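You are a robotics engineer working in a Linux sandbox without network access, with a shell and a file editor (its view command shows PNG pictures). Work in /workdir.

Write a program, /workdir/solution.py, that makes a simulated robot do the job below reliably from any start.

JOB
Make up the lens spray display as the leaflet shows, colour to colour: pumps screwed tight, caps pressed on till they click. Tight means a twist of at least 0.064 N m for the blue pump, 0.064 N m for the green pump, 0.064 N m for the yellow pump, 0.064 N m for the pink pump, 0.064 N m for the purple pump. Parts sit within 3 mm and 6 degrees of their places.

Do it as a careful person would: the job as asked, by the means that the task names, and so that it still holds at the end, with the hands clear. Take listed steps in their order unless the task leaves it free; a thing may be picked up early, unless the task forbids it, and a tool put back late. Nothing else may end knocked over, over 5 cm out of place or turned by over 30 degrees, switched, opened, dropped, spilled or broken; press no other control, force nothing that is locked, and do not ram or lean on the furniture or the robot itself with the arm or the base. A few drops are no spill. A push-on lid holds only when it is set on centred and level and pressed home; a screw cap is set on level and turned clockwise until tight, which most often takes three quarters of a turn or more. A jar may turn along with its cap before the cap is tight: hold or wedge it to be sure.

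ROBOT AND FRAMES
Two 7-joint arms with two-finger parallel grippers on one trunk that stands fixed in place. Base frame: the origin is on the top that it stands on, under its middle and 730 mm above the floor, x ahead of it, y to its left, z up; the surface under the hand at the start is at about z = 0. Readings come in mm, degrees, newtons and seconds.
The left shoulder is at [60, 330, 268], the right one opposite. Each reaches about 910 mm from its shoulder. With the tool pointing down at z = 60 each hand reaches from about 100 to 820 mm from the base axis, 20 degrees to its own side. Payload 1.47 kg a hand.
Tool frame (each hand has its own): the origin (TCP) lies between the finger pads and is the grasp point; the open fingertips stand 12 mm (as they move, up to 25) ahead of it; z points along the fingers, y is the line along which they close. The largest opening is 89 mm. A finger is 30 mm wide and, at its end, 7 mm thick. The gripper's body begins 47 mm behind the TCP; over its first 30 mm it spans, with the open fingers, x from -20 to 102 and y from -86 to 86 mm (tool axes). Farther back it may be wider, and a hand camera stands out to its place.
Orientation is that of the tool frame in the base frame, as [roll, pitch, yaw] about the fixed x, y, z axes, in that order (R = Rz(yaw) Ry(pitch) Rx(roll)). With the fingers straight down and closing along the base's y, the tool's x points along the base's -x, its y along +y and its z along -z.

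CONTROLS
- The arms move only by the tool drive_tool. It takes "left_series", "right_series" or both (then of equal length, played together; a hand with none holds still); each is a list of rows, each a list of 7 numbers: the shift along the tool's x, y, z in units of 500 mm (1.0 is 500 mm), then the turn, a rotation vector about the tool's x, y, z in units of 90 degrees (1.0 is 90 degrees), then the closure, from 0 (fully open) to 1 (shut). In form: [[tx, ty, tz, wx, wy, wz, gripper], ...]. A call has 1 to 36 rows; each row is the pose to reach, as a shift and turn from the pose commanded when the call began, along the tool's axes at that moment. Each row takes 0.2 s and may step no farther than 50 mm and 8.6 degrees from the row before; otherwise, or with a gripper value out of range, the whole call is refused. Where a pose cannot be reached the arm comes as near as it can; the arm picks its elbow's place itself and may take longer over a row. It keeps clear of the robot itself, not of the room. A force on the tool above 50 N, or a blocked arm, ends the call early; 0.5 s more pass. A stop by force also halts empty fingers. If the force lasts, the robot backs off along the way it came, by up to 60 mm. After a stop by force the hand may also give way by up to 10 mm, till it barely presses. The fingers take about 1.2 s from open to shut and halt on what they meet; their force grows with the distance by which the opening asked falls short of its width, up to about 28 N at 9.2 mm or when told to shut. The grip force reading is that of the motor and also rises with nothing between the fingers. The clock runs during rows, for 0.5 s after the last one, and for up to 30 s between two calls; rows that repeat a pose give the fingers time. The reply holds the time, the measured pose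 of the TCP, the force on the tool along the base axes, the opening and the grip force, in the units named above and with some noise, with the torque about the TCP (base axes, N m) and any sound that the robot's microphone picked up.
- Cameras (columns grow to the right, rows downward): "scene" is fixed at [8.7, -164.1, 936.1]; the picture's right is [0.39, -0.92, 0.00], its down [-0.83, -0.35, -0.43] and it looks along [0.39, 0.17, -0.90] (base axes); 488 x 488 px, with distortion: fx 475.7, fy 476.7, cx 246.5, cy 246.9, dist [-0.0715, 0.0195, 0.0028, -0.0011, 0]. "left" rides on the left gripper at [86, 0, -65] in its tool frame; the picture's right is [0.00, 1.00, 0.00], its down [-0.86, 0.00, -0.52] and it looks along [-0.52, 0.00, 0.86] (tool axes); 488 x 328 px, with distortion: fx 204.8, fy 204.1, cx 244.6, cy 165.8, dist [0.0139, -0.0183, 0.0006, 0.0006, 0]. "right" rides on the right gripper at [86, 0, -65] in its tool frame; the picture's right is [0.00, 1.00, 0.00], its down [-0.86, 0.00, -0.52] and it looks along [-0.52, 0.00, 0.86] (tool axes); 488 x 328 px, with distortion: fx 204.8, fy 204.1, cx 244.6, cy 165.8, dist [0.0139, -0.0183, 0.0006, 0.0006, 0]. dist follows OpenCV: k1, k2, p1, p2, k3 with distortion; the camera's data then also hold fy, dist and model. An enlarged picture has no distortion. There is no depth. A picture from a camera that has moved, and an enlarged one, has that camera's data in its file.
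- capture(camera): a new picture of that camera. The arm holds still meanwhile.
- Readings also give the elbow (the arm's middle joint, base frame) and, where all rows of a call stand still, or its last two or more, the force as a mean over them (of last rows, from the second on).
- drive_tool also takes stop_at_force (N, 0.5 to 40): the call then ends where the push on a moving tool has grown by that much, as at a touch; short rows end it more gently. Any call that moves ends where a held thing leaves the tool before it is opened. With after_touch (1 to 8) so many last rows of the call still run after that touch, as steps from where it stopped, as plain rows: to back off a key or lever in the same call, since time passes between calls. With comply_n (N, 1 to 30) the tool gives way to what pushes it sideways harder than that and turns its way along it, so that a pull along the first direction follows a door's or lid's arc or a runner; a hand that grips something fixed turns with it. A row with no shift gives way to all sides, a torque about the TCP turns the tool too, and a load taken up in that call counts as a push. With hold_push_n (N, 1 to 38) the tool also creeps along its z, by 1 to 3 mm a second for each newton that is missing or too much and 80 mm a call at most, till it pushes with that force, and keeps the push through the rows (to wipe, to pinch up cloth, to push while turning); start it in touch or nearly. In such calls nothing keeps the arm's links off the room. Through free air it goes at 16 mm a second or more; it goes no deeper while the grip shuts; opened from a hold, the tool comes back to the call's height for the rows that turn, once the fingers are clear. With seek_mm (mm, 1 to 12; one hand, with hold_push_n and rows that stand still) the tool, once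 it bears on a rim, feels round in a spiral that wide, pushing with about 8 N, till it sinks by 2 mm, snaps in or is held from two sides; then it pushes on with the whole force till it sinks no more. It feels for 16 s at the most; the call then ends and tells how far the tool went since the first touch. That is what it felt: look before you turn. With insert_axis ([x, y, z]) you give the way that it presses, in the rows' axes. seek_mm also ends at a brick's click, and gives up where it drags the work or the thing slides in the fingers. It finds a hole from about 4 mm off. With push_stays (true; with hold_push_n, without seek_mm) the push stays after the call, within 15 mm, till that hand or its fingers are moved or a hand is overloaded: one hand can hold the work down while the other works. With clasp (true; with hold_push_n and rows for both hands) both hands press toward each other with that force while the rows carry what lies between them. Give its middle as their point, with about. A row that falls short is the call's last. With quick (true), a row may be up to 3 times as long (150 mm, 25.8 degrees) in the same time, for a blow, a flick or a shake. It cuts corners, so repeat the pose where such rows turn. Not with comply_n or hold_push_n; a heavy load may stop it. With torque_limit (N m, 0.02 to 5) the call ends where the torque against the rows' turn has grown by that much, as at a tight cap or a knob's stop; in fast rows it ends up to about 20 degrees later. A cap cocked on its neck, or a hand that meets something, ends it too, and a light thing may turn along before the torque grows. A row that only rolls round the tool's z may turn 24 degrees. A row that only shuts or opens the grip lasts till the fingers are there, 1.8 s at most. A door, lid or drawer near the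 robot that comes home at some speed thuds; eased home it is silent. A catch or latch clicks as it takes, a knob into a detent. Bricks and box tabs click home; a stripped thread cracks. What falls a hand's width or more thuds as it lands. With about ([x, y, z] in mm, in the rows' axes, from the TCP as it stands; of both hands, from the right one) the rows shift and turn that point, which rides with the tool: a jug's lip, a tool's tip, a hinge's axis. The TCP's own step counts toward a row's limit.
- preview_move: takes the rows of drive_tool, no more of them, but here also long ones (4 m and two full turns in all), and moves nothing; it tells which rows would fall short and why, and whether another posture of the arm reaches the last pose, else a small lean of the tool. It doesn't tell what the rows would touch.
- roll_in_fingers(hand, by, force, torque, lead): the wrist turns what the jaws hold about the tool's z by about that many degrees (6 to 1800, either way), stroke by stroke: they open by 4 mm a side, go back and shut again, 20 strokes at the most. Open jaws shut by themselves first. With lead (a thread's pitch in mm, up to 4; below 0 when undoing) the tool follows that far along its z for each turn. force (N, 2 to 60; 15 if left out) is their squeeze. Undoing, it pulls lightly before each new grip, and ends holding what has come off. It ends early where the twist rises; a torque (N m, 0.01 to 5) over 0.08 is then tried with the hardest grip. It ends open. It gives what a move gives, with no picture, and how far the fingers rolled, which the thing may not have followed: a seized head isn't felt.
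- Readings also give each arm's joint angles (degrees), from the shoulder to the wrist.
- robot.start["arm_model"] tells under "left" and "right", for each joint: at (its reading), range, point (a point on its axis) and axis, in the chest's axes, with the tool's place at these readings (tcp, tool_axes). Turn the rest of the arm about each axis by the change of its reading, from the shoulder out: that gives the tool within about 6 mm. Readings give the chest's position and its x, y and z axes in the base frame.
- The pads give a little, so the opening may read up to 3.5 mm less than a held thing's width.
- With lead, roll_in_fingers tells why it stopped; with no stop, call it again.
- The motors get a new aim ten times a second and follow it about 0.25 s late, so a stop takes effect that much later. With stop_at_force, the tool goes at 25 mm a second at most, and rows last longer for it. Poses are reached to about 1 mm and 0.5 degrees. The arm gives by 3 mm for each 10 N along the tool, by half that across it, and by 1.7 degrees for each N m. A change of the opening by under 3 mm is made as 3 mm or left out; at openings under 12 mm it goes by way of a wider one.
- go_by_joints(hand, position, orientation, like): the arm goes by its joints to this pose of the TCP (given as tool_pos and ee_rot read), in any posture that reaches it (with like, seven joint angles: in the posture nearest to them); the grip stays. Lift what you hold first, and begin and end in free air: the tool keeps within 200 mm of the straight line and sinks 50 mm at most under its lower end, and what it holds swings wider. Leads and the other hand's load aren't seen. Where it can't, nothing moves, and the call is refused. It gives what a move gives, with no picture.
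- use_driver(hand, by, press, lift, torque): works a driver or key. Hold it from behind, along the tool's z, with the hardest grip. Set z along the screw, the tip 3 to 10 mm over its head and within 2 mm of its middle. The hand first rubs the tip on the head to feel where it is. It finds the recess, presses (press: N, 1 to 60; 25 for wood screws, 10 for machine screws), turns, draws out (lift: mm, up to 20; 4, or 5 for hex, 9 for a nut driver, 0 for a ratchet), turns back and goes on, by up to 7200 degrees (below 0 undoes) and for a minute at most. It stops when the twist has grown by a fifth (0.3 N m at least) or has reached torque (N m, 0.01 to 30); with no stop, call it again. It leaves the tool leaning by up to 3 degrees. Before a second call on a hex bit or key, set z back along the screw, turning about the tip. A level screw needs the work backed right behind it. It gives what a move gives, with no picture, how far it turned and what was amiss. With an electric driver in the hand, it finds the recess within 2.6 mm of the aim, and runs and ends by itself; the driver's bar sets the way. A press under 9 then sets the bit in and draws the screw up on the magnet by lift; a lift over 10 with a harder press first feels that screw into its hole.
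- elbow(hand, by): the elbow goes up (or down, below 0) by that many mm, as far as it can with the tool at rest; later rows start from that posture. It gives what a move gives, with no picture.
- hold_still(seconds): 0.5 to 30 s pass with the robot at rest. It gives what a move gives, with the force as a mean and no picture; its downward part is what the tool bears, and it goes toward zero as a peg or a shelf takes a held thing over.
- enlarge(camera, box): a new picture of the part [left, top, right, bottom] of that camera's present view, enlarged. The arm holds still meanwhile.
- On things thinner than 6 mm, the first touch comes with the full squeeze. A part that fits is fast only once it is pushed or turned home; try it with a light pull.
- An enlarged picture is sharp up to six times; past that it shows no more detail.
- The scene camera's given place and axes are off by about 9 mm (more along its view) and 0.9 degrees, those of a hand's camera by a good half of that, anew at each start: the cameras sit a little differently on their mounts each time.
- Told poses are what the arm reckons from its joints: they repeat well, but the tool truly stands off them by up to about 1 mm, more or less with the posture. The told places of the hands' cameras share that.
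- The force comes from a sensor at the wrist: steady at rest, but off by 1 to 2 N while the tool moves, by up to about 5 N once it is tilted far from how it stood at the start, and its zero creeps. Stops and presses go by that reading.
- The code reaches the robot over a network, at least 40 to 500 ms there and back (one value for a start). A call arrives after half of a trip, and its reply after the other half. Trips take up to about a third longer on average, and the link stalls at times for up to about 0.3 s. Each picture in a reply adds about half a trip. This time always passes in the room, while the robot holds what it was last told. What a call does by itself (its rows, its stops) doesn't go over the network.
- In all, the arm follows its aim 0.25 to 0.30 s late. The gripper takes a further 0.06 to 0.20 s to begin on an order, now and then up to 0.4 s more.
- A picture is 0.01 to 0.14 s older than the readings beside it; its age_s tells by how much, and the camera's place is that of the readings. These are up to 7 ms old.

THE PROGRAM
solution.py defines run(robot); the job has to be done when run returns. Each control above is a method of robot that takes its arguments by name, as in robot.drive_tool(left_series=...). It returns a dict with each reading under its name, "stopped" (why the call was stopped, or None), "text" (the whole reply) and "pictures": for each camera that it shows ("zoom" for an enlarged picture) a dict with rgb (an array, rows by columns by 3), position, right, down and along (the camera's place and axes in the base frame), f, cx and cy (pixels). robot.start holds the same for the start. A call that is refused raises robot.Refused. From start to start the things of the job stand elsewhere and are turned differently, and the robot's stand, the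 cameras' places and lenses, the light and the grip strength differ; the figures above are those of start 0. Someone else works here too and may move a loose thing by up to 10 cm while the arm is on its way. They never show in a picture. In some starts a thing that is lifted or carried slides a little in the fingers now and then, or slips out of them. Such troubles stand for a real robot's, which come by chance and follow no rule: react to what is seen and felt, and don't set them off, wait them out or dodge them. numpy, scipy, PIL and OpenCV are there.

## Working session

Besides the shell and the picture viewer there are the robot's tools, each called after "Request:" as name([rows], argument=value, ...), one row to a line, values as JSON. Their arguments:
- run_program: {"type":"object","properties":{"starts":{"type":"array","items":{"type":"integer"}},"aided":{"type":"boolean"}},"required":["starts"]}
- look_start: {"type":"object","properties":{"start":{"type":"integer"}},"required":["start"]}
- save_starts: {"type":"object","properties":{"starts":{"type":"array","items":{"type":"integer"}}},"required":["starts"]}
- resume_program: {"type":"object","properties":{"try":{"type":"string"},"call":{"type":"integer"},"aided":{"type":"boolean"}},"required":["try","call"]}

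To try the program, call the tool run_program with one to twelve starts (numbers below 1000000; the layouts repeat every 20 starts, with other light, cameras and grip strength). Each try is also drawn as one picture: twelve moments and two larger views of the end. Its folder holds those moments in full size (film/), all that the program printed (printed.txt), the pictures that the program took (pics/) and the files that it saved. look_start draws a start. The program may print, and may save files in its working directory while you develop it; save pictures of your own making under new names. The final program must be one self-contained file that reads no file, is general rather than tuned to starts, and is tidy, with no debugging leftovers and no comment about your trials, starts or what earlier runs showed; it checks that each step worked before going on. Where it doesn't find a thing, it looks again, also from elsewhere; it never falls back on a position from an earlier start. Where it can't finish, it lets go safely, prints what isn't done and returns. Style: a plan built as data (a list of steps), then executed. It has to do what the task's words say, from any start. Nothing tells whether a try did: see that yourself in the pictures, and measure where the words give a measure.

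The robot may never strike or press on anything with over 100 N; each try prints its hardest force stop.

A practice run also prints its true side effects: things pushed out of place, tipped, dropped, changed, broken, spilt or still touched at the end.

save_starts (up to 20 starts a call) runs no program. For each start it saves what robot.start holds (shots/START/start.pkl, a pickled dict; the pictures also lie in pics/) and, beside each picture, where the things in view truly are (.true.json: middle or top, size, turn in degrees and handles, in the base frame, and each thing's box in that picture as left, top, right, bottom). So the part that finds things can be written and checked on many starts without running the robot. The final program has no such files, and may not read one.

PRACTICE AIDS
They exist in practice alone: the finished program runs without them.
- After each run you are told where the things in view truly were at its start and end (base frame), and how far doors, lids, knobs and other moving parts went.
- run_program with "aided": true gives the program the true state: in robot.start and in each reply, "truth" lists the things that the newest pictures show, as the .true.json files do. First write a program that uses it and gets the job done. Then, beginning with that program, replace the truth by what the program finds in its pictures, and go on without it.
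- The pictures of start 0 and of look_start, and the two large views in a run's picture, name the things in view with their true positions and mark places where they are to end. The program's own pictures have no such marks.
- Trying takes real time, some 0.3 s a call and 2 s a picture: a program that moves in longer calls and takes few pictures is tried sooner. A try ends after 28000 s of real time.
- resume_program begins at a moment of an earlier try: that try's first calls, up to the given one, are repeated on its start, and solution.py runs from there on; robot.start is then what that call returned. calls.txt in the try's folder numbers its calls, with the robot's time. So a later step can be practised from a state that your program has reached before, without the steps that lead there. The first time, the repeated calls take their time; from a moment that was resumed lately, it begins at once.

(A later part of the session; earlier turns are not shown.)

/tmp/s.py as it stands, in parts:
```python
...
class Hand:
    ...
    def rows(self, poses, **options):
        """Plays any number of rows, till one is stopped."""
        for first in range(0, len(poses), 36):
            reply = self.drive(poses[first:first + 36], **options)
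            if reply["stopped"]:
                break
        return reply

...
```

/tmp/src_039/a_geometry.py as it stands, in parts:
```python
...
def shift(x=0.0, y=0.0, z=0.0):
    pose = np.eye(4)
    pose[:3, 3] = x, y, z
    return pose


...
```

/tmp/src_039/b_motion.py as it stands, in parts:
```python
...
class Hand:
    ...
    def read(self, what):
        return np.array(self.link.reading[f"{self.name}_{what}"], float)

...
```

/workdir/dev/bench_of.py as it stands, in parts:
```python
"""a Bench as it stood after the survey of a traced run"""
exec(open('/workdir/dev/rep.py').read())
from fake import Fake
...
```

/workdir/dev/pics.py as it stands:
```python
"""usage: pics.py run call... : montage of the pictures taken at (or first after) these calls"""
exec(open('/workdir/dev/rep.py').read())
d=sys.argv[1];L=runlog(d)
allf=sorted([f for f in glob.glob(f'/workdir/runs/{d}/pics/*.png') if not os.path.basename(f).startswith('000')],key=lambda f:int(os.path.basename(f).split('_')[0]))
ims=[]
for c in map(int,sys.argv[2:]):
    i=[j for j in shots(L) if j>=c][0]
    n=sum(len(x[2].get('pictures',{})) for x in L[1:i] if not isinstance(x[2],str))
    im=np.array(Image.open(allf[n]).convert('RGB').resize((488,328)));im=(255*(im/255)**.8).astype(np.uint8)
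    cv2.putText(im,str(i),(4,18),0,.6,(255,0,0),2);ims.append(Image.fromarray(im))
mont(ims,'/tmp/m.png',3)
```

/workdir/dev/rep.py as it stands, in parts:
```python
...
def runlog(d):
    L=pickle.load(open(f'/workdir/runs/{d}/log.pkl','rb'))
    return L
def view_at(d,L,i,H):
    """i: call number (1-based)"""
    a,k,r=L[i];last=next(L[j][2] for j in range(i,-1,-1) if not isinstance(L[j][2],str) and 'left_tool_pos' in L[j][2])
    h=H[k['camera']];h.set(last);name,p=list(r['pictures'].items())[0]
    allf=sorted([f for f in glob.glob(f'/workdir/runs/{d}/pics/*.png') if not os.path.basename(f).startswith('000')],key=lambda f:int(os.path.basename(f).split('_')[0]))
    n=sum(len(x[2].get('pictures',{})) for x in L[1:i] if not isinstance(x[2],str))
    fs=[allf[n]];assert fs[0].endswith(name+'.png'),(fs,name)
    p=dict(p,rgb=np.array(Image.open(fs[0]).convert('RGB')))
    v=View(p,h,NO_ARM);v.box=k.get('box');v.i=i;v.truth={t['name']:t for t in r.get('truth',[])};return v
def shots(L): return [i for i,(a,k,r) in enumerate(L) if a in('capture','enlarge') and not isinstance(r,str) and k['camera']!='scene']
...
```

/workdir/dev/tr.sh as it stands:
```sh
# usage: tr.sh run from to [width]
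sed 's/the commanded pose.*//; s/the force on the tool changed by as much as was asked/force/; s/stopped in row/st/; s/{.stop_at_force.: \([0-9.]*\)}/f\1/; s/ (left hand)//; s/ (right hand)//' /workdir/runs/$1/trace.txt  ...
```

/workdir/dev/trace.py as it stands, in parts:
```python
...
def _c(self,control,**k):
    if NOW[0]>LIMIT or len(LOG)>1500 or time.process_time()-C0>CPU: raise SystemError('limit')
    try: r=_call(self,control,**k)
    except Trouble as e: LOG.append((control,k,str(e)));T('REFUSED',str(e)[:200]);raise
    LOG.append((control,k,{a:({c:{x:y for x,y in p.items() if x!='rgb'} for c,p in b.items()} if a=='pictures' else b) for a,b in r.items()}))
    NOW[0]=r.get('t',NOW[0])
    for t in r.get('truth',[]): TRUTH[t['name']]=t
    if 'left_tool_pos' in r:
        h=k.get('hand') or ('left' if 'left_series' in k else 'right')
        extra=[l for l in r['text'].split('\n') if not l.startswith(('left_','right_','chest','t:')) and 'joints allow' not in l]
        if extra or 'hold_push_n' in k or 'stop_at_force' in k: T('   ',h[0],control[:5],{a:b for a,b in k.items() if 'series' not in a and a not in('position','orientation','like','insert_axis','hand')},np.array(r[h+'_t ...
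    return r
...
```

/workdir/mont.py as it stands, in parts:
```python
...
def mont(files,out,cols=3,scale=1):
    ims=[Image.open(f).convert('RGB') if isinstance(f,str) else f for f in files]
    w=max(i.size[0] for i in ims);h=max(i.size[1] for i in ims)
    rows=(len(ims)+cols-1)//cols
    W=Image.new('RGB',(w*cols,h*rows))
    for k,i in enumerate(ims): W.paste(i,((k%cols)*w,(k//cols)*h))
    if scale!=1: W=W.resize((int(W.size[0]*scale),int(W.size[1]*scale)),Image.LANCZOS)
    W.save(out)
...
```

View /tmp/m106.png

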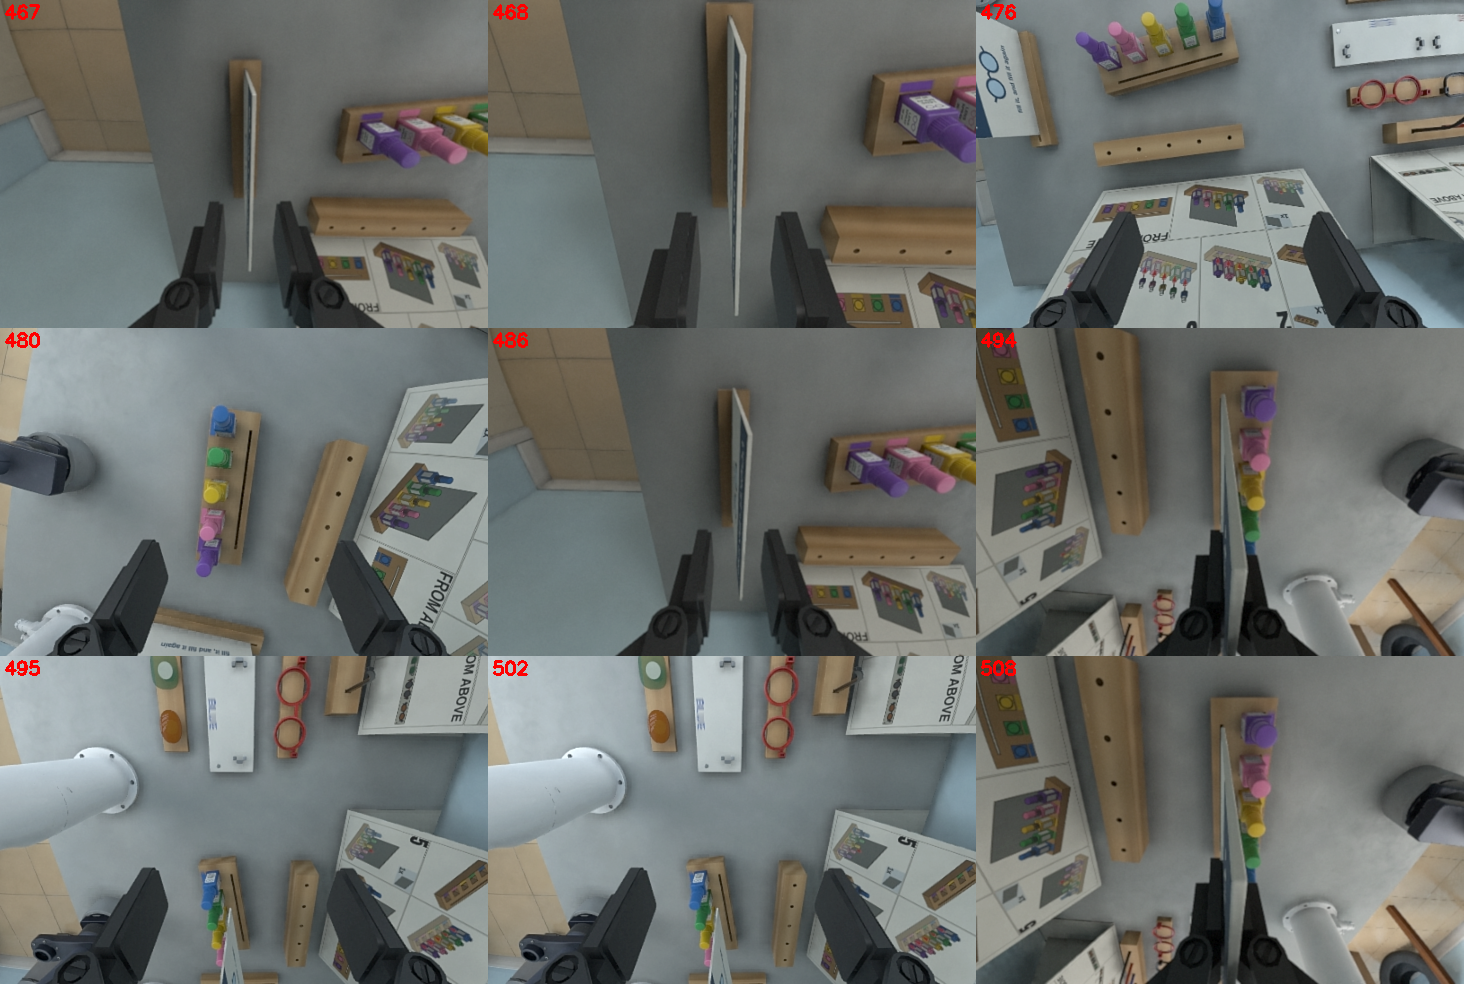

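```bash
cd /workdir && for d in runs/03[3489]_*; do awk '/STEP slot card/{f=1} f&&/stop_at_force.: 10\}/{print FILENAME,$0} f&&/squared/{print "    ",$0}' $d/trace.txt | sed 's/runs.//; s/.trace.txt//; s/the force on the tool.*/STOP/; s/{.stop_at_force.: 10}//; s/ drive / /;s/\["stopped in row/row/;s/ (.*hand)://' | head -2 | tr '\n' ' ' | sed 's/  */ /g; s/[0-9]* [0-9.]* squared/sq/; s/None//' | cut -c1-190; echo; done; sh dev/tr.sh 039_start106 548 560 200
```

```text
033_start72 556 1051.9 r [ 428.5 -126.6 172.9] w 2.70 F [-0.5 -0.9 0.6] M [-0.07, -0.03, -0.02] row 17 STOP sq [0. 0. 0.3 0. 0. 0. ]  

033_start73 442 892.6 r [418.9 -29.7 172.3] w 2.70 F [0.1 0.2 0.4] M [0.05, -0.03, -0.01] row 18 STOP sq [0. 0. 0.1 0. 0. 0. ]  

033_start74 493 907.9 r [ 413.6 -119.3 174.8] w 2.70 F [-0.2 0.2 0.7] M [-0.01, -0.05, -0.02] row 16 STOP sq [0. 0. 2.4 0. 0. 0. ]  

033_start75 488 1027.8 r [ 403.9 -162.7 172.5] w 2.90 F [-0.5 -0.4 1.1] M [0.01, 0.08, -0.01] row 17 STOP sq [0. 0. 0.7 0. 0. 0. ]  

033_start76 469 1040.6 r [349.7 -42.9 171.6] w 2.80 F [ 0.1 -0.4 0.7] M [0.08, 0.11, 0.06] row 17 STOP sq [0. 0. 0.2 0. 0. 0. ]  

033_start77 648 1278.4 r [ 389.3 -107.4 172.4] w 2.80 F [-0.2 -0.5 1. ] M [-0.06, 0.02, -0.02] row 17 STOP sq [0. 0. 0.4 0. 0. 0. ]  

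033_start78 492 916.3 r [411.1 4.2 173.1] w 3.00 F [0.4 0. 1.2] M [-0.04, 0.09, 0.01] row 16 STOP sq [0. 0. 0.5 0. 0. 0. ]  

033_start79 476 921.0 r [354.1 -88.8 172.4] w 2.70 F [-0.4 -0.9 0.3] M [0.09, 0.03, 0.01] row 17 STOP sq [0. 0. 0.2 0. 0. 0. ]  

033_start80 471 892.9 r [ 377. -102.4 172.5] w 2.70 F [-0.2 0.3 0.1] M [-0.18, 0.12, -0.03] row 17 STOP sq [0. 0. 0.6 0. 0. 0. ]  

033_start81 474 993.7 r [398.2 -25.7 172.5] w 2.80 F [-0.6 -0.6 0. ] M [0.45, -0.01, 0.03] row 17 STOP sq [0. 0. 0.6 0. 0. 0. ]  

033_start82 481 1026.3 r [344.8 -72.5 172.6] w 2.70 F [ 0. 0.2 -0.2] M [-0.05, 0.02, -0.02] row 16 STOP sq [0. 0. 0.8 0. 0. 0. ]  

033_start83 484 896.4 r [348.7 -24. 172.4] w 2.90 F [-0.6 -1.2 1.7] M [0.09, 0.04, 0.02] row 17 STOP sq [0. 0. 0.5 0. 0. 0. ]  

034_start84 475 1100.2 r [347. -22.6 172.3] w 2.90 F [-1.1 -0.5 1. ] M [0.04, -0.11, -0.01] row 17 STOP sq [0. 0. 0.5 0. 0. 0. ]  

034_start85 454 869.4 r [397.9 -24.3 172. ] w 2.60 F [-0.1 0.3 1.3] M [-0.06, 0.12, -0.01] row 17 STOP sq [0. 0. 0.3 0. 0. 0. ]  

034_start86 463 853.5 r [311. -9.2 172.1] w 2.70 F [-0.4 0.2 1.5] M [-0.05, -0.01, 0.02] row 17 STOP sq [0. 0. 0.2 0. 0. 0. ]  

034_start87 446 1016.4 r [355.6 -62.8 172.4] w 2.60 F [-0.7 0.2 1.2] M [-0.06, -0.01, -0.01] row 16 STOP sq [0. 0. 0.3 0. 0. 0. ]  

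034_start88 457 1072.4 r [327.2 26.5 171. ] w 2.90 F [-1.2 -0.6 0.1] M [0.05, -0.13, 0.02] row 18 STOP sq [ 0. 0. -0.5 0. 0. 0. ]  

034_start89 481 935.7 r [358.3 19.3 172.2] w 2.70 F [0.2 0.3 0.8] M [0.02, 0.0, 0.02] row 18 STOP sq [ 0. 0. -0.1 0. 0. 0. ]  

034_start90 447 906.5 r [ 380.2 -111.2 171.6] w 2.90 F [ 0.1 -0.6 0.3] M [-0.01, 0.03, -0.01] ['head pan, tilt: [-8.1, 62.4]', "stopped in row 17 STOP sq [ 0. 0. -0.6 0. 0. 0. ]  

034_start91 568 991.0 r [316. 11.4 172.5] w 2.80 F [0.1 1.1 1.1] M [-0.02, 0.07, 0.0] ['stops so far: 1', "stopped in row 17 STOP sq [0. 0. 0.2 0. 0. 0. ]  

034_start92 482 899.6 r [ 432.1 -128.8 173.4] w 2.90 F [ 0.1 -0.6 1.4] M [0.0, 0.2, 0.03] row 17 STOP sq [0. 0. 0.8 0. 0. 0. ]  

034_start93 451 863.9 r [418.2 -29.4 172.3] w 2.90 F [ 0.5 0.4 -0.1] M [0.06, 0.13, -0.01] row 18 STOP sq [0. 0. 0.3 0. 0. 0. ]  

034_start94 464 980.4 r [ 406.9 -113. 172.7] w 2.90 F [-0.8 -0.4 0.9] M [-0.1, -0.01, -0.02] row 17 STOP sq [0. 0. 0.5 0. 0. 0. ]  

034_start97 524 1055.2 r [ 392.6 -104.7 172. ] w 2.90 F [-1.4 0.2 1.3] M [-0.09, -0.01, -0.02] row 16 STOP sq [0. 0. 0.3 0. 0. 0. ]  

038_start100 436 938.2 r [380.3 -98.5 172.2] w 2.80 F [-0.9 0.2 1. ] M [-0.01, -0.07, 0.01] row 17 STOP sq [0. 0. 0.6 0. 0. 0. ]  

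038_start101 354 718.8 r [392.9 -19.6 172.7] w 2.90 F [-0.4 -0.2 1.8] M [0.01, -0.03, -0.02] row 17 STOP sq [0. 0. 0.4 0. 0. 0. ]  

038_start102 464 952.1 r [346.7 -74.8 171.9] w 2.80 F [-0.5 0. -0.1] M [-0.1, 0.09, 0.01] row 17 STOP sq [0. 0. 0.1 0. 0. 0. ]  

038_start103 488 973.9 r [350. -26.1 172.4] w 2.80 F [-1.7 -0.2 2.2] M [-0.06, -0.08, -0.04] row 17 STOP sq [0. 0. 0.5 0. 0. 0. ]  

038_start108 448 884.6 r [326.9 29.2 172.6] w 2.90 F [-0.1 -0.5 1.1] M [-0.03, 0.03, 0.01] row 17 STOP sq [0. 0. 0.6 0. 0. 0. ]  

038_start111 542 1208.2 r [311.4 13.8 172. ] w 2.70 F [-0.9 0.4 0.5] M [-0.08, -0.09, 0.02] row 17 STOP sq [0. 0. 0.4 0. 0. 0. ]  

038_start117 435 1003.8 r [ 395.6 -108.6 172.2] w 2.60 F [-0.1 -0.4 1.2] M [-0.2, 0.07, -0.01] ['head pan, tilt: [-10.6, 60.5]', "stopped in row 17 STOP sq [0. 0. 0.3 0. 0. 0. ]  

038_start131 559 1218.1 r [316.2 11.2 172.1] w 2.70 F [-0.6 0.3 2.2] M [-0.14, 0.03, 0.0] row 17 STOP sq [0. 0. 0.1 0. 0. 0. ]  

038_start95 484 909.5 r [ 403.7 -164.8 172.3] w 2.70 F [ 0.1 -0.3 0.8] M [-0.01, 0.05, 0.0] row 17 STOP sq [0. 0. 0.2 0. 0. 0. ]  

038_start96 474 952.6 r [349.5 -43. 172.7] w 2.70 F [ 1. -0.2 -0.3] M [0.13, 0.13, -0.01] row 17 STOP sq [ 0. -0. -0.1 0. 0. 0. ]  

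038_start98 473 1096.9 r [419.1 4.4 172.1] w 2.70 F [-0.7 -0.2 1.2] M [-0.01, -0.18, -0.05] row 17 STOP sq [0. 0. 0.5 0. 0. 0. ]  

038_start99 481 910.2 r [359. -86.8 172.9] w 2.80 F [ 1.6 -0.2 0.8] M [0.13, 0.27, -0.02] row 17 STOP sq [0. 0. 0. 0. 0. 0.]  

039_start104 490 926.7 r [346.5 -19.8 172. ] w 2.80 F [-0.5 0. 0.9] M [-0.04, -0.03, 0.02] row 17 STOP sq [0. 0. 0.5 0. 0. 0. ]  

039_start105 452 1013.5 r [397.1 -26. 172.1] w 2.80 F [ 0.6 -1.1 1.1] M [0.07, 0.19, -0.02] row 17 STOP sq [0. 0. 0.6 0. 0. 0. ]  

039_start106 499 1047.4 r [311.9 -10. 165.3] w 2.90 F [-0.2 -4.5 6. ] M [0.41, 0.08, 0.06] [] 039_start106 506 1059.9 r [311.2 -10.3 165. ] w 2.90 F [-0.5 -3.3 4.1] M [0.48, -0.01, 0.04] [] 

039_start107 440 874.1 r [357.9 -60.4 172.4] w 2.90 F [-0.3 0.4 1.3] M [-0.07, 0.03, -0.01] row 17 STOP sq [0. 0. 0.5 0. 0. 0. ]  

039_start109 500 969.7 r [359.3 21.6 172.7] w 2.80 F [-0.5 0.1 0.6] M [0.01, -0.1, 0.01] row 17 STOP sq [0. 0. 0.6 0. 0. 0. ]  

039_start110 440 988.9 r [ 380.1 -110.7 173.2] w 2.80 F [-0.4 -0.6 1.3] M [0.2, -0.03, 0.04] row 16 STOP sq [0. 0. 2.3 0. 0. 0. ]  

039_start112 479 1078.4 r [ 431.6 -131.4 173.8] w 2.80 F [0.7 0.4 0.4] M [-0.06, 0.01, 0.02] row 17 STOP sq [0. 0. 1.2 0. 0. 0. ]  

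039_start113 428 809.2 r [419.1 -32.3 172.2] w 2.90 F [0.4 0. 0.6] M [0.06, 0.01, -0.02] row 18 STOP sq [ 0. 0. -0.2 0. 0. 0. ]  

039_start114 473 871.8 r [ 412.4 -117.4 173.2] w 2.90 F [ 0.3 -1.2 2.2] M [-0.09, 0.12, 0.04] row 18 STOP sq [0. 0. 0.3 0. 0. 0. ]  

039_start118 472 882.0 r [418.4 5.2 172. ] w 2.90 F [ 0.3 -0.2 0.4] M [0.02, 0.09, 0.0] row 17 STOP sq [0. 0. 0.4 0. 0. 0. ]  

039_start121 503 1005.0 r [392.9 -30.8 170.9] w 2.80 F [ 0. 0.4 -0.3] M [-0.08, -0.04, -0.01] row 18 STOP sq [ 0. 0. -2. 0. 0. 0.]  

039_start141 491 952.5 r [397.8 -63.5 172.6] w 2.80 F [ 0.2 -0.4 0.1] M [-0.07, 0.08, 0.0] row 17 STOP sq [ 0. 0. -0.2 0. 0. 0. ]  

 548 1148.9     r drive f2.5 [ 360.7 -243.   149.6] w 2.90 F [-0.8 -0.9  0. ] M [0.1, -0.09, 0.01] ["st 9: force; 
```

```bash
cd /workdir && sh dev/tr.sh 039_start141 62 112 200 | grep -v sight; sh dev/tr.sh 039_start141 112 600 160 | grep -E "STEP|!!|slide|aside|TAKE" | grep -v "(yellow cap) [3-8]" | awk '!s[$3$4$5$6$7$8]++' | head -50
```

```text
  62  127.2   gripped 28.10 [0.3 0.  0.8 0.  0.  0. ]
  65  129.9 REFUSED go_by_joints was refused: it found no way there; nothing moved
  67  133.5 REFUSED go_by_joints was refused: it found no way there; nothing moved
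  71  136.1   watch block 0.09 3 [ 0. -0.  0.  0. -0.  0.] LOST 
  71  136.1 !! seat bottle (green bottle) : the block is not where it was
  71  136.1 recover
  71  136.1 unload green bottle
  73  140.2 REFUSED go_by_joints was refused: it found no way there; nothing moved
  75  143.1 REFUSED go_by_joints was refused: it found no way there; nothing moved
  78  151.7     l drive f4 [215.9 132.1  79.9] w 28.10 F [-0.8  0.1 -0.3] M [-0.03, -0.13, 0.01] []
  79  154.3     l drive f2.5 [216.4 132.2  60.5] w 28.10 F [ 0.1 -0.1  0. ] M [0.0, 0.0, 0.01] []
  83  157.2   watch green bottle 0.82 2 [-17.2   0.5  14.    0.   90.   -0. ]  
  83  157.2 search ['block']
  94  167.3   watch block 0.75 6 [30.3  0.7  0.1 -0.   0.   2.9]  
  94  167.3 STEP seat bottle (yellow bottle) 1
  94  167.3 TAKE yellow bottle left lean 0 0 at [463.  188.9   0. ]
  98  176.6   refind yellow bottle 0.83 2 [ 1.2  1.1 -0.   0.  -0.   0.4]  
  99  182.1     l drive f5 [462.2 190.1  65.2] w 52.00 F [0.1 0.2 0.4] M [-0.03, 0.01, 0.0] []
 100  183.7   gripped 28.10 [0.2 0.  0.6 0.  0.  0. ]
 103  190.4   refind block 0.70 1 [ 0.7 -0.1  0.   0.  -0.   0.1]  
 104  194.5     l drive f4 [368.4 -12.1 102.6] w 28.10 F [ 0.4 -0.1  0. ] M [0.0, 0.05, 0.01] []
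 106  194.5   refind block 0.79 2 [-0.1  0.1  0.   0.   0.   0.1]  
 107  197.0     l drive f3 [368.7 -12.2  92.7] w 28.10 F [-0.7  0.2  0.7] M [-0.01, -0.05, 0.0] ["st 7: force; 
 108  200.3     l drive f7 [368.6 -12.5  74.2] w 28.10 F [-0.7  0.6  1. ] M [0.03, -0.01, 0.01] ["st 13: force; 
 112  202.9   refind block 0.79 2 [ 0.3  0.3  0.  -0.   0.  -0.1]  
 112  202.9   offset yellow bottle 0.80 0.90 None None
 112  202.9 STEP seat bottle (pink bottle) 1
 112  202.9 TAKE pink bottle left lean 0 0 at [303.  272.3   0. ]
 112  202.9 STEP seat bottle (pink bottle) 1
 112  202.9 TAKE pink bottle left lean 0 0 at [303.  272.3   0. ]
 129  236.4 STEP seat bottle (purple bottle) 1
 129  236.4 TAKE purple bottle right lean 20 20 at [128.7 251.2   0. ]
 149  268.9 STEP seat bottle (green bottle) 2
 149  268.9 TAKE green bottle right lean 50 40 at [233.2 131.5  14. ]
 170  316.7 STEP fit pump (blue pump) 1
 170  316.7 TAKE blue pump left lean 20 70 at [426.9 276.3  11.4]
 212  401.7 STEP fit pump (green pump) 1
 212  401.7 TAKE green pump right lean 12 80 at [ 467.2 -271.2   11.4]
 257  489.2 STEP fit pump (yellow pump) 1
 257  489.2 !! fit pump (yellow pump) : the yellow pump is hard to get at
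 257  489.2 STEP fit pump (pink pump) 1
 257  489.2 TAKE pink pump right lean 20 70 at [281.  -57.4  11.4]
 301  571.8 STEP fit pump (purple pump) 1
 301  571.8 TAKE purple pump right lean 50 40 at [ 245.4 -128.4   11.4]
 344  658.3 STEP fit pump (yellow pump) 2
 344  658.3 slide [48.   0.1]
 344  658.3 TAKE holder right lean 0 0 at [505.2  21.1   0. ]
 356  681.6 TAKE yellow pump right lean 40 50 at [459.6 -86.7  11.4]
 398  761.1 STEP press cap (blue cap) 1
 398  761.1 TAKE blue cap left lean 0 0 at [189.1  41.8  -0. ]
 415  794.6 STEP press cap (green cap) 1
 415  794.6 TAKE green cap left lean 0 0 at [458.7 -37.4  -0. ]
 431  821.2 STEP press cap (yellow cap) 1
 431  821.2 !! press cap (yellow cap) : the yellow cap is hard to get at
 431  821.2 STEP press cap (pink cap) 1
 431  821.2 TAKE pink cap left lean 10 10 at [306.4 109.8  -0. ]
 447  851.7 STEP press cap (purple cap) 1
 447  851.7 TAKE purple cap left lean 0 0 at [331.2 216.6  -0. ]
 463  887.3 STEP press cap (yellow cap) 2
 463  887.3 STEP put holder back 1
 463  887.3 slide [-49.9  -1.9]
 463  887.3 TAKE holder left lean 0 0 at [554.7  22.2  -0. ]
 475  922.7 STEP slot card (card) 1
 475  922.7 TAKE card right lean 0 0 at [ 362.9 -201.6    3. ]
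 500  967.5 STEP right card 1
 504  973.0 STEP inspect 1
 508  978.0 STEP withdraw 1
```

```bash
cd /workdir && sh dev/tr.sh 039_start141 55 84 220; python3 dev/pics.py 039_start141 58 68 69 77 81 82 2>&1 | tail -3; grep -nE "^ *(7[6-9]|8[0-2]) " runs/039_start141/calls.txt | cut -c1-150
```

```text
  55  115.5   refind block 0.83 2 [ 0.6 -0.6 -0.   0.   0.  -0. ]  
  55  115.5   sight [ 0.2  0.2 -0.7  0.3  0.1 -0. ]
  55  115.5   offset blue bottle 0.77 1.11 None None
  55  115.5 STEP seat bottle (green bottle) 1
  55  115.5 TAKE green bottle left lean 0 0 at [530.6 354.4   0. ]
  60  120.4   refind green bottle 0.91 2 [ 0.4  0.6 -0.   0.  -0.   0.6]  
  61  125.6     l drive f5 [530.7 354.9  65. ] w 52.00 F [-0.2  0.1  0.6] M [-0.02, -0.04, 0.0] []
  62  127.2   gripped 28.10 [0.3 0.  0.8 0.  0.  0. ]
  65  129.9 REFUSED go_by_joints was refused: it found no way there; nothing moved
  67  133.5 REFUSED go_by_joints was refused: it found no way there; nothing moved
  71  136.1   watch block 0.09 3 [ 0. -0.  0.  0. -0.  0.] LOST 
  71  136.1 !! seat bottle (green bottle) : the block is not where it was
  71  136.1 recover
  71  136.1 unload green bottle
  73  140.2 REFUSED go_by_joints was refused: it found no way there; nothing moved
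  75  143.1 REFUSED go_by_joints was refused: it found no way there; nothing moved
  78  151.7     l drive f4 [215.9 132.1  79.9] w 28.10 F [-0.8  0.1 -0.3] M [-0.03, -0.13, 0.01] []
  79  154.3     l drive f2.5 [216.4 132.2  60.5] w 28.10 F [ 0.1 -0.1  0. ] M [0.0, 0.0, 0.01] []
  83  157.2   watch green bottle 0.82 2 [-17.2   0.5  14.    0.   90.   -0. ]  
  83  157.2 search ['block']
76:76 157.2 s drive_tool
77:77 157.3 s capture
78:78 157.5 s enlarge
79:79 159.3 s drive_tool
80:80 160.5 s go_by_joints
81:81 162.9 s go_by_joints
82:82 165.0 s go_by_joints
```

View /tmp/m.png

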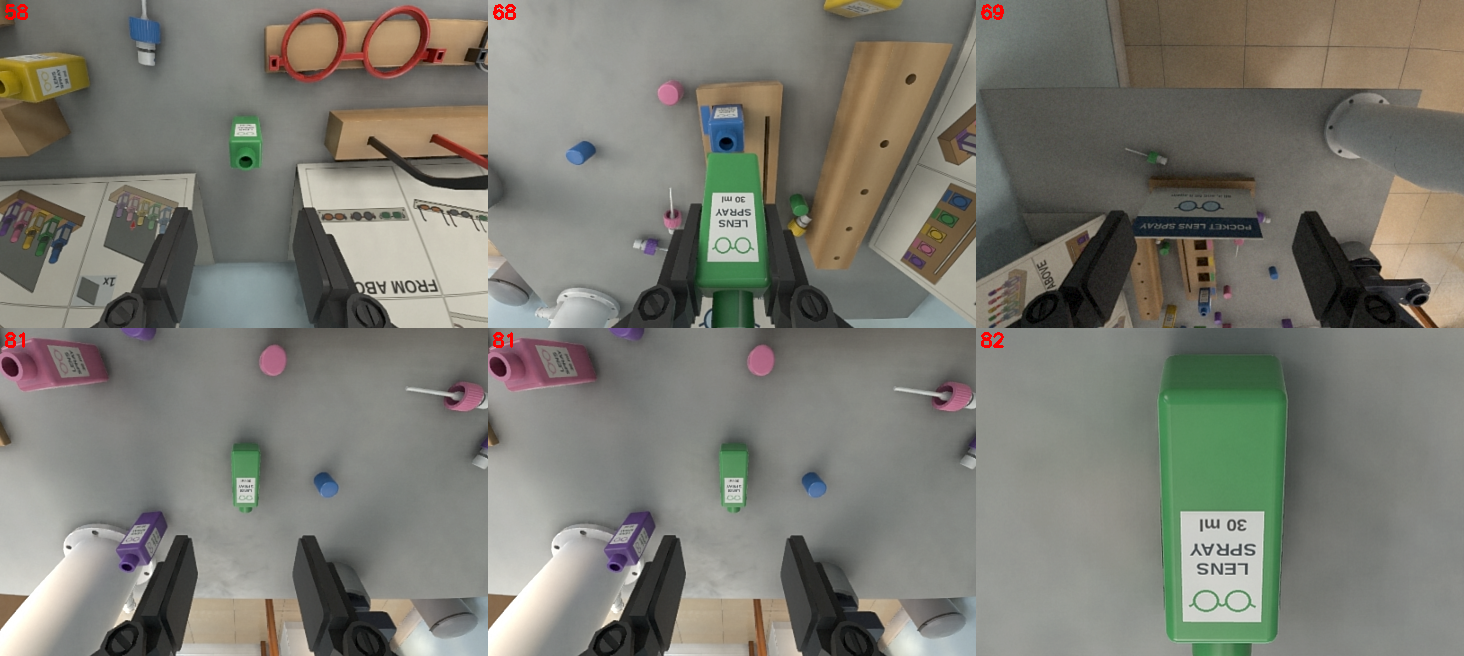

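```bash
cd /workdir && for d in 038_start101 039_start121 033_start81 030_start61; do echo $d; awk '/STEP seat bottle \(green/{f=1} /STEP seat bottle \(yellow/{f=0} f' runs/$d/trace.txt | grep -vE "sight|refind|offset" | sed 's/the force on the tool changed.*//' | cut -c1-150; done
cat > /tmp/t2.py <<'E'
exec(open('/workdir/dev/rep.py').read())
ims=[]
for d in ['038_start101','039_start121','033_start81','030_start61','039_start141']:
    L=runlog(d);tr=open(f'/workdir/runs/{d}/trace.txt').read().split('\n')
    allf=sorted([f for f in glob.glob(f'/workdir/runs/{d}/pics/*.png') if not os.path.basename(f).startswith('000')],key=lambda f:int(os.path.basename(f).split('_')[0]))
    for col in ('green',) + (('blue',) if d.endswith('141') else ()):
        k=[i for i,l in enumerate(tr) if f'TAKE {col} bottle' in l][0];c=int([l for l in tr[k:] if 'gripped' in l][0].split()[0])
        i=[j for j in shots(L) if j>=c][0]
        n=sum(len(x[2].get('pictures',{})) for x in L[1:i] if not isinstance(x[2],str))
        im=np.array(Image.open(allf[n]).convert('RGB'));cv2.putText(im,d+' '+str(i),(4,18),0,.6,(255,0,0),2);ims.append(Image.fromarray(im))
        if d.endswith('141') and col=='green':
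            for j in range(c-1,i):
                a,kk,r=L[j];print(j,a,len(kk.get('left_series',[])),r if isinstance(r,str) else (r['t'],r['left_tool_pos'],r['left_ee_rot'],r['left_joint angles'],r['left_contact_force']))
mont(ims,'/tmp/m.png',3)
E
python3 /tmp/t2.py
```

```text
038_start101
  85  166.4 STEP seat bottle (green bottle) 1
  85  166.4 TAKE green bottle left lean 0 0 at [530.6 355.2  -0. ]
  90  178.3     l drive {'stop_at_force': 5} [529.5 355.7  65.4] w 51.80 F [-0.1 -0.6 -0.3] M [0.08, -0.02, 0.0] []
  91  179.9   gripped 28.10 [-0.3  0.   0.4  0.   0.   0. ]
  94  183.3   watch blue cap 0.34 1 [-0.  0.  0. -0. -0. -0.]  
  95  187.2     l drive {'stop_at_force': 4} [368.8  70.5 103. ] w 28.10 F [-0.2 -0.5 -0.6] M [0.07, -0.02, 0.0] []
  98  189.5     l drive {'stop_at_force': 3} [368.1  70.3  92. ] w 28.10 F [-0.4  0.1 -0.1] M [0.07, -0.05, 0.0] ["stopped in row 7 (left hand): 
  99  190.7     l drive {'stop_at_force': 7} [368.2  70.2  91.7] w 28.10 F [-0.3 -0.4 -0.6] M [0.06, -0.04, -0.01] ["stopped in row 3 (left hand): 
 100  209.8     l drive {'hold_push_n': 5, 'seek_mm': 3} [363.4  75.3  73.5] w 28.10 F [ 0.1 -3.3  1.9] M [-0.14, -0.06, 0.03] ['the left tool went si
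 101  210.8     l drive {'stop_at_force': 3} [363.1  75.5  73.7] w 28.10 F [ 0.3 -2.8 -0.4] M [-0.08, -0.02, 0.02] ["stopped in row 2 (left hand): 
039_start121
  53  108.5 STEP seat bottle (green bottle) 1
  53  108.5 TAKE green bottle left lean 0 0 at [529.5 355.4   0. ]
  58  120.3     l drive {'stop_at_force': 5} [530.1 355.   65.9] w 52.00 F [ 0.   0.1 -0.1] M [-0.03, -0.01, 0.01] []
  59  122.0   gripped 28.00 [ 0.2  0.  -0.1  0.   0.   0. ]
  63  134.5     l drive {'stop_at_force': 4} [368.3  70.4 103.8] w 28.00 F [ 0.1  0.  -0.3] M [-0.01, 0.01, 0.02] []
  66  138.5     l drive {'stop_at_force': 3} [368.3  69.4  77.4] w 28.00 F [0.  0.2 0.4] M [-0.01, 0.03, 0.0] ["stopped in row 13 (left hand): 
033_start81
  56  123.7 STEP seat bottle (green bottle) 1
  56  123.7 TAKE green bottle left lean 0 0 at [530.2 354.9   0. ]
  61  135.8     l drive {'stop_at_force': 5} [529.8 355.6  64.5] w 52.00 F [-0.2 -0.3  0.1] M [0.04, -0.03, 0.02] []
  62  137.4   gripped 28.00 [0.3 0.  1.3 0.  0.  0. ]
  65  141.3   watch blue cap 0.33 1 [ 0.  0.  0.  0. -0.  0.]  
  66  145.8     l drive {'stop_at_force': 4} [367.5  70.9 101.8] w 28.00 F [-0.2 -0.3 -0.1] M [0.04, -0.03, 0.0] []
  69  150.4     l drive {'stop_at_force': 3} [368.   70.2  73.1] w 28.00 F [-0.5  0.1  0.7] M [0.03, -0.03, 0.01] ["stopped in row 14 (left hand): 
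030_start61
  53  111.8 STEP seat bottle (green bottle) 1
  53  111.8 TAKE green bottle left lean 0 0 at [531.2 354.9   0. ]
  58  121.8     l drive {'stop_at_force': 5} [529.3 355.3  65.4] w 52.00 F [ 0.1 -0.3  0.2] M [0.05, 0.03, -0.01] []
  59  123.2   gripped 28.00 [ 0.5 -0.   0.4  0.   0.   0. ]
  62  128.1   watch blue cap 0.32 1 [-0.  0. -0. -0.  0. -0.]  err [-0.1  0.8 -0. ] tilt 0/0
  63  132.9     l drive {'stop_at_force': 4} [366.7  69.1 103.9] w 28.00 F [-0.1 -0.1  0.2] M [0.01, -0.01, 0.0] []
  66  137.1     l drive {'stop_at_force': 3} [368.4  70.4  75.6] w 28.00 F [-0.3  0.   0.9] M [0.08, 0.06, -0.01] ["stopped in row 15 (left hand): 
61 drive_tool 1 (127.2, [530.6, 354.9, 65.0], [179.7, -0.1, 178.2], [60.6, 35.4, -66.5, 124.8, 44.3, 48.9, 144.2], [-0.1, 0.0, 0.6])
62 drive_tool 4 (128.7, [530.0, 355.3, 165.3], [179.7, -0.1, 178.2], [73.9, 27.7, -84.1, 120.9, 31.8, 60.3, 151.7], [-0.5, -0.1, -0.2])
63 go_by_joints 0 (129.9, [529.1, 355.7, 205.5], [179.7, -0.1, 178.2], [79.0, 26.2, -91.0, 117.7, 28.7, 65.7, 153.4], [-0.2, -0.1, -0.1])
64 go_by_joints 0 go_by_joints was refused: it found no way there; nothing moved
65 drive_tool 14 (133.5, [395.4, 105.1, 266.4], [-179.9, 0.4, 104.4], [143.0, 31.5, -121.4, 123.9, 27.9, 75.4, 114.3], [-0.9, 0.2, 0.3])
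66 go_by_joints 0 go_by_joints was refused: it found no way there; nothing moved
67 drive_tool 9 (136.1, [368.0, 70.1, 172.6], [179.9, -0.3, 90.2], [148.7, 23.6, -112.4, 134.7, 25.6, 57.6, 110.2], [-0.3, -0.2, 0.0])
```

View /tmp/m.png

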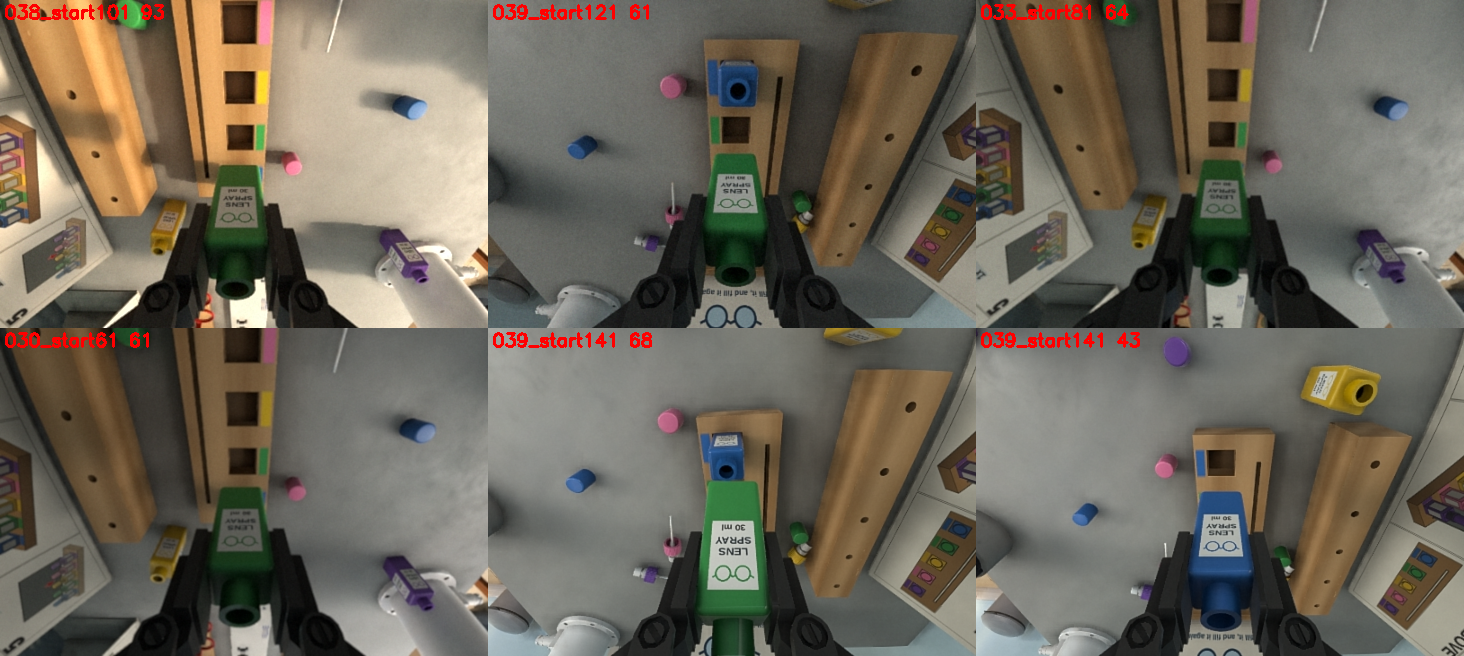

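```bash
cd /workdir && cat > /tmp/t3.py <<'E'
exec(open('/workdir/dev/rep.py').read())
np.set_printoptions(precision=0,suppress=True)
def P(r,h):
    T=shift(*r[h+'_tool_pos']);T[:3,:3]=Rotation.from_euler('xyz',r[h+'_ee_rot'],degrees=True).as_matrix();return T
L=runlog('039_start141')
for j in (63,64,66): print(j,L[j][1]['like'] and np.array(L[j][1]['like']),np.array(L[j][1]['position']))
for j,p in ((65,63),(67,65)):
    T=P(L[p][2],'left')
    print(j,[ (T@shift(*np.array(r[:3])*500))[:3,3] for r in L[j][1]['left_series']])
# how often do refusals occur, and does the arm end in the planned posture
n=bad=tot=0;rows=[]
for d in sorted(os.path.basename(p) for p in glob.glob('/workdir/runs/03[3489]_*')):
    L=runlog(d)
    for j,(a,k,r) in enumerate(L):
        if a=='go_by_joints':
            tot+=1;h=k['hand']
            if isinstance(r,str):
                n+=1;r2=L[j+1][2]
                if isinstance(r2,str): rows.append((d,j,'R',r2[:80]));continue
                e=abs(np.array(r2[h+'_joint angles'])-k['like']).max();nxt=L[j+2][0] if j+2<len(L) else ''
                rows.append((d,j,'ref',round(e),nxt,r[27:70]))
            else:
                e=abs(np.array(r[h+'_joint angles'])-k['like']).max()
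                if e>15: rows.append((d,j,'OFF',round(e),L[j+1][0] if j+1<len(L) else ''))
print(tot,n)
from collections import Counter
print(Counter((r[2],r[3]>15,r[3]>40,r[4]=='go_by_joints') for r in rows if r[2]!='R'))
print(Counter(r[5] for r in rows if r[2]=='ref'))
E
python3 /tmp/t3.py
```

```text
63 [ 79.  26. -91. 118.  28.  65. 154.] [529. 356. 205.]
64 [ 65. -16. -28. 125.  -8.  69. 145.] [395. 104. 265.]
66 [ 61.  -9. -20. 136.  -4.  53. 133.] [368.  70. 173.]
65 [array([519., 333., 190.]), array([510., 311., 179.]), array([500., 287., 171.]), array([489., 264., 168.]), array([478., 241., 168.]), array([468., 219., 172.]), array([458., 199., 178.]), array([447., 179., 188.]), array([437., 161., 200.]), array([426., 145., 214.]), array([417., 131., 228.]), array([406., 117., 245.]), array([396., 106., 263.]), array([395., 104., 265.])]
67 [array([398., 114., 236.]), array([398., 121., 208.]), array([394., 127., 179.]), array([388., 131., 151.]), array([376., 129., 123.]), array([363., 110., 115.]), array([362.,  92., 131.]), array([365.,  78., 153.]), array([368.,  70., 173.])]
3279 65
Counter({('ref', True, False, False): 25, ('ref', True, True, False): 19, ('ref', False, False, True): 8, ('OFF', True, False, False): 7, ('ref', False, False, False): 5, ('ref', True, False, True): 5, ('ref', True, True, True): 3, ('OFF', False, False, False): 2})
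Counter({'t found no way there; nothing moved': 65})
```

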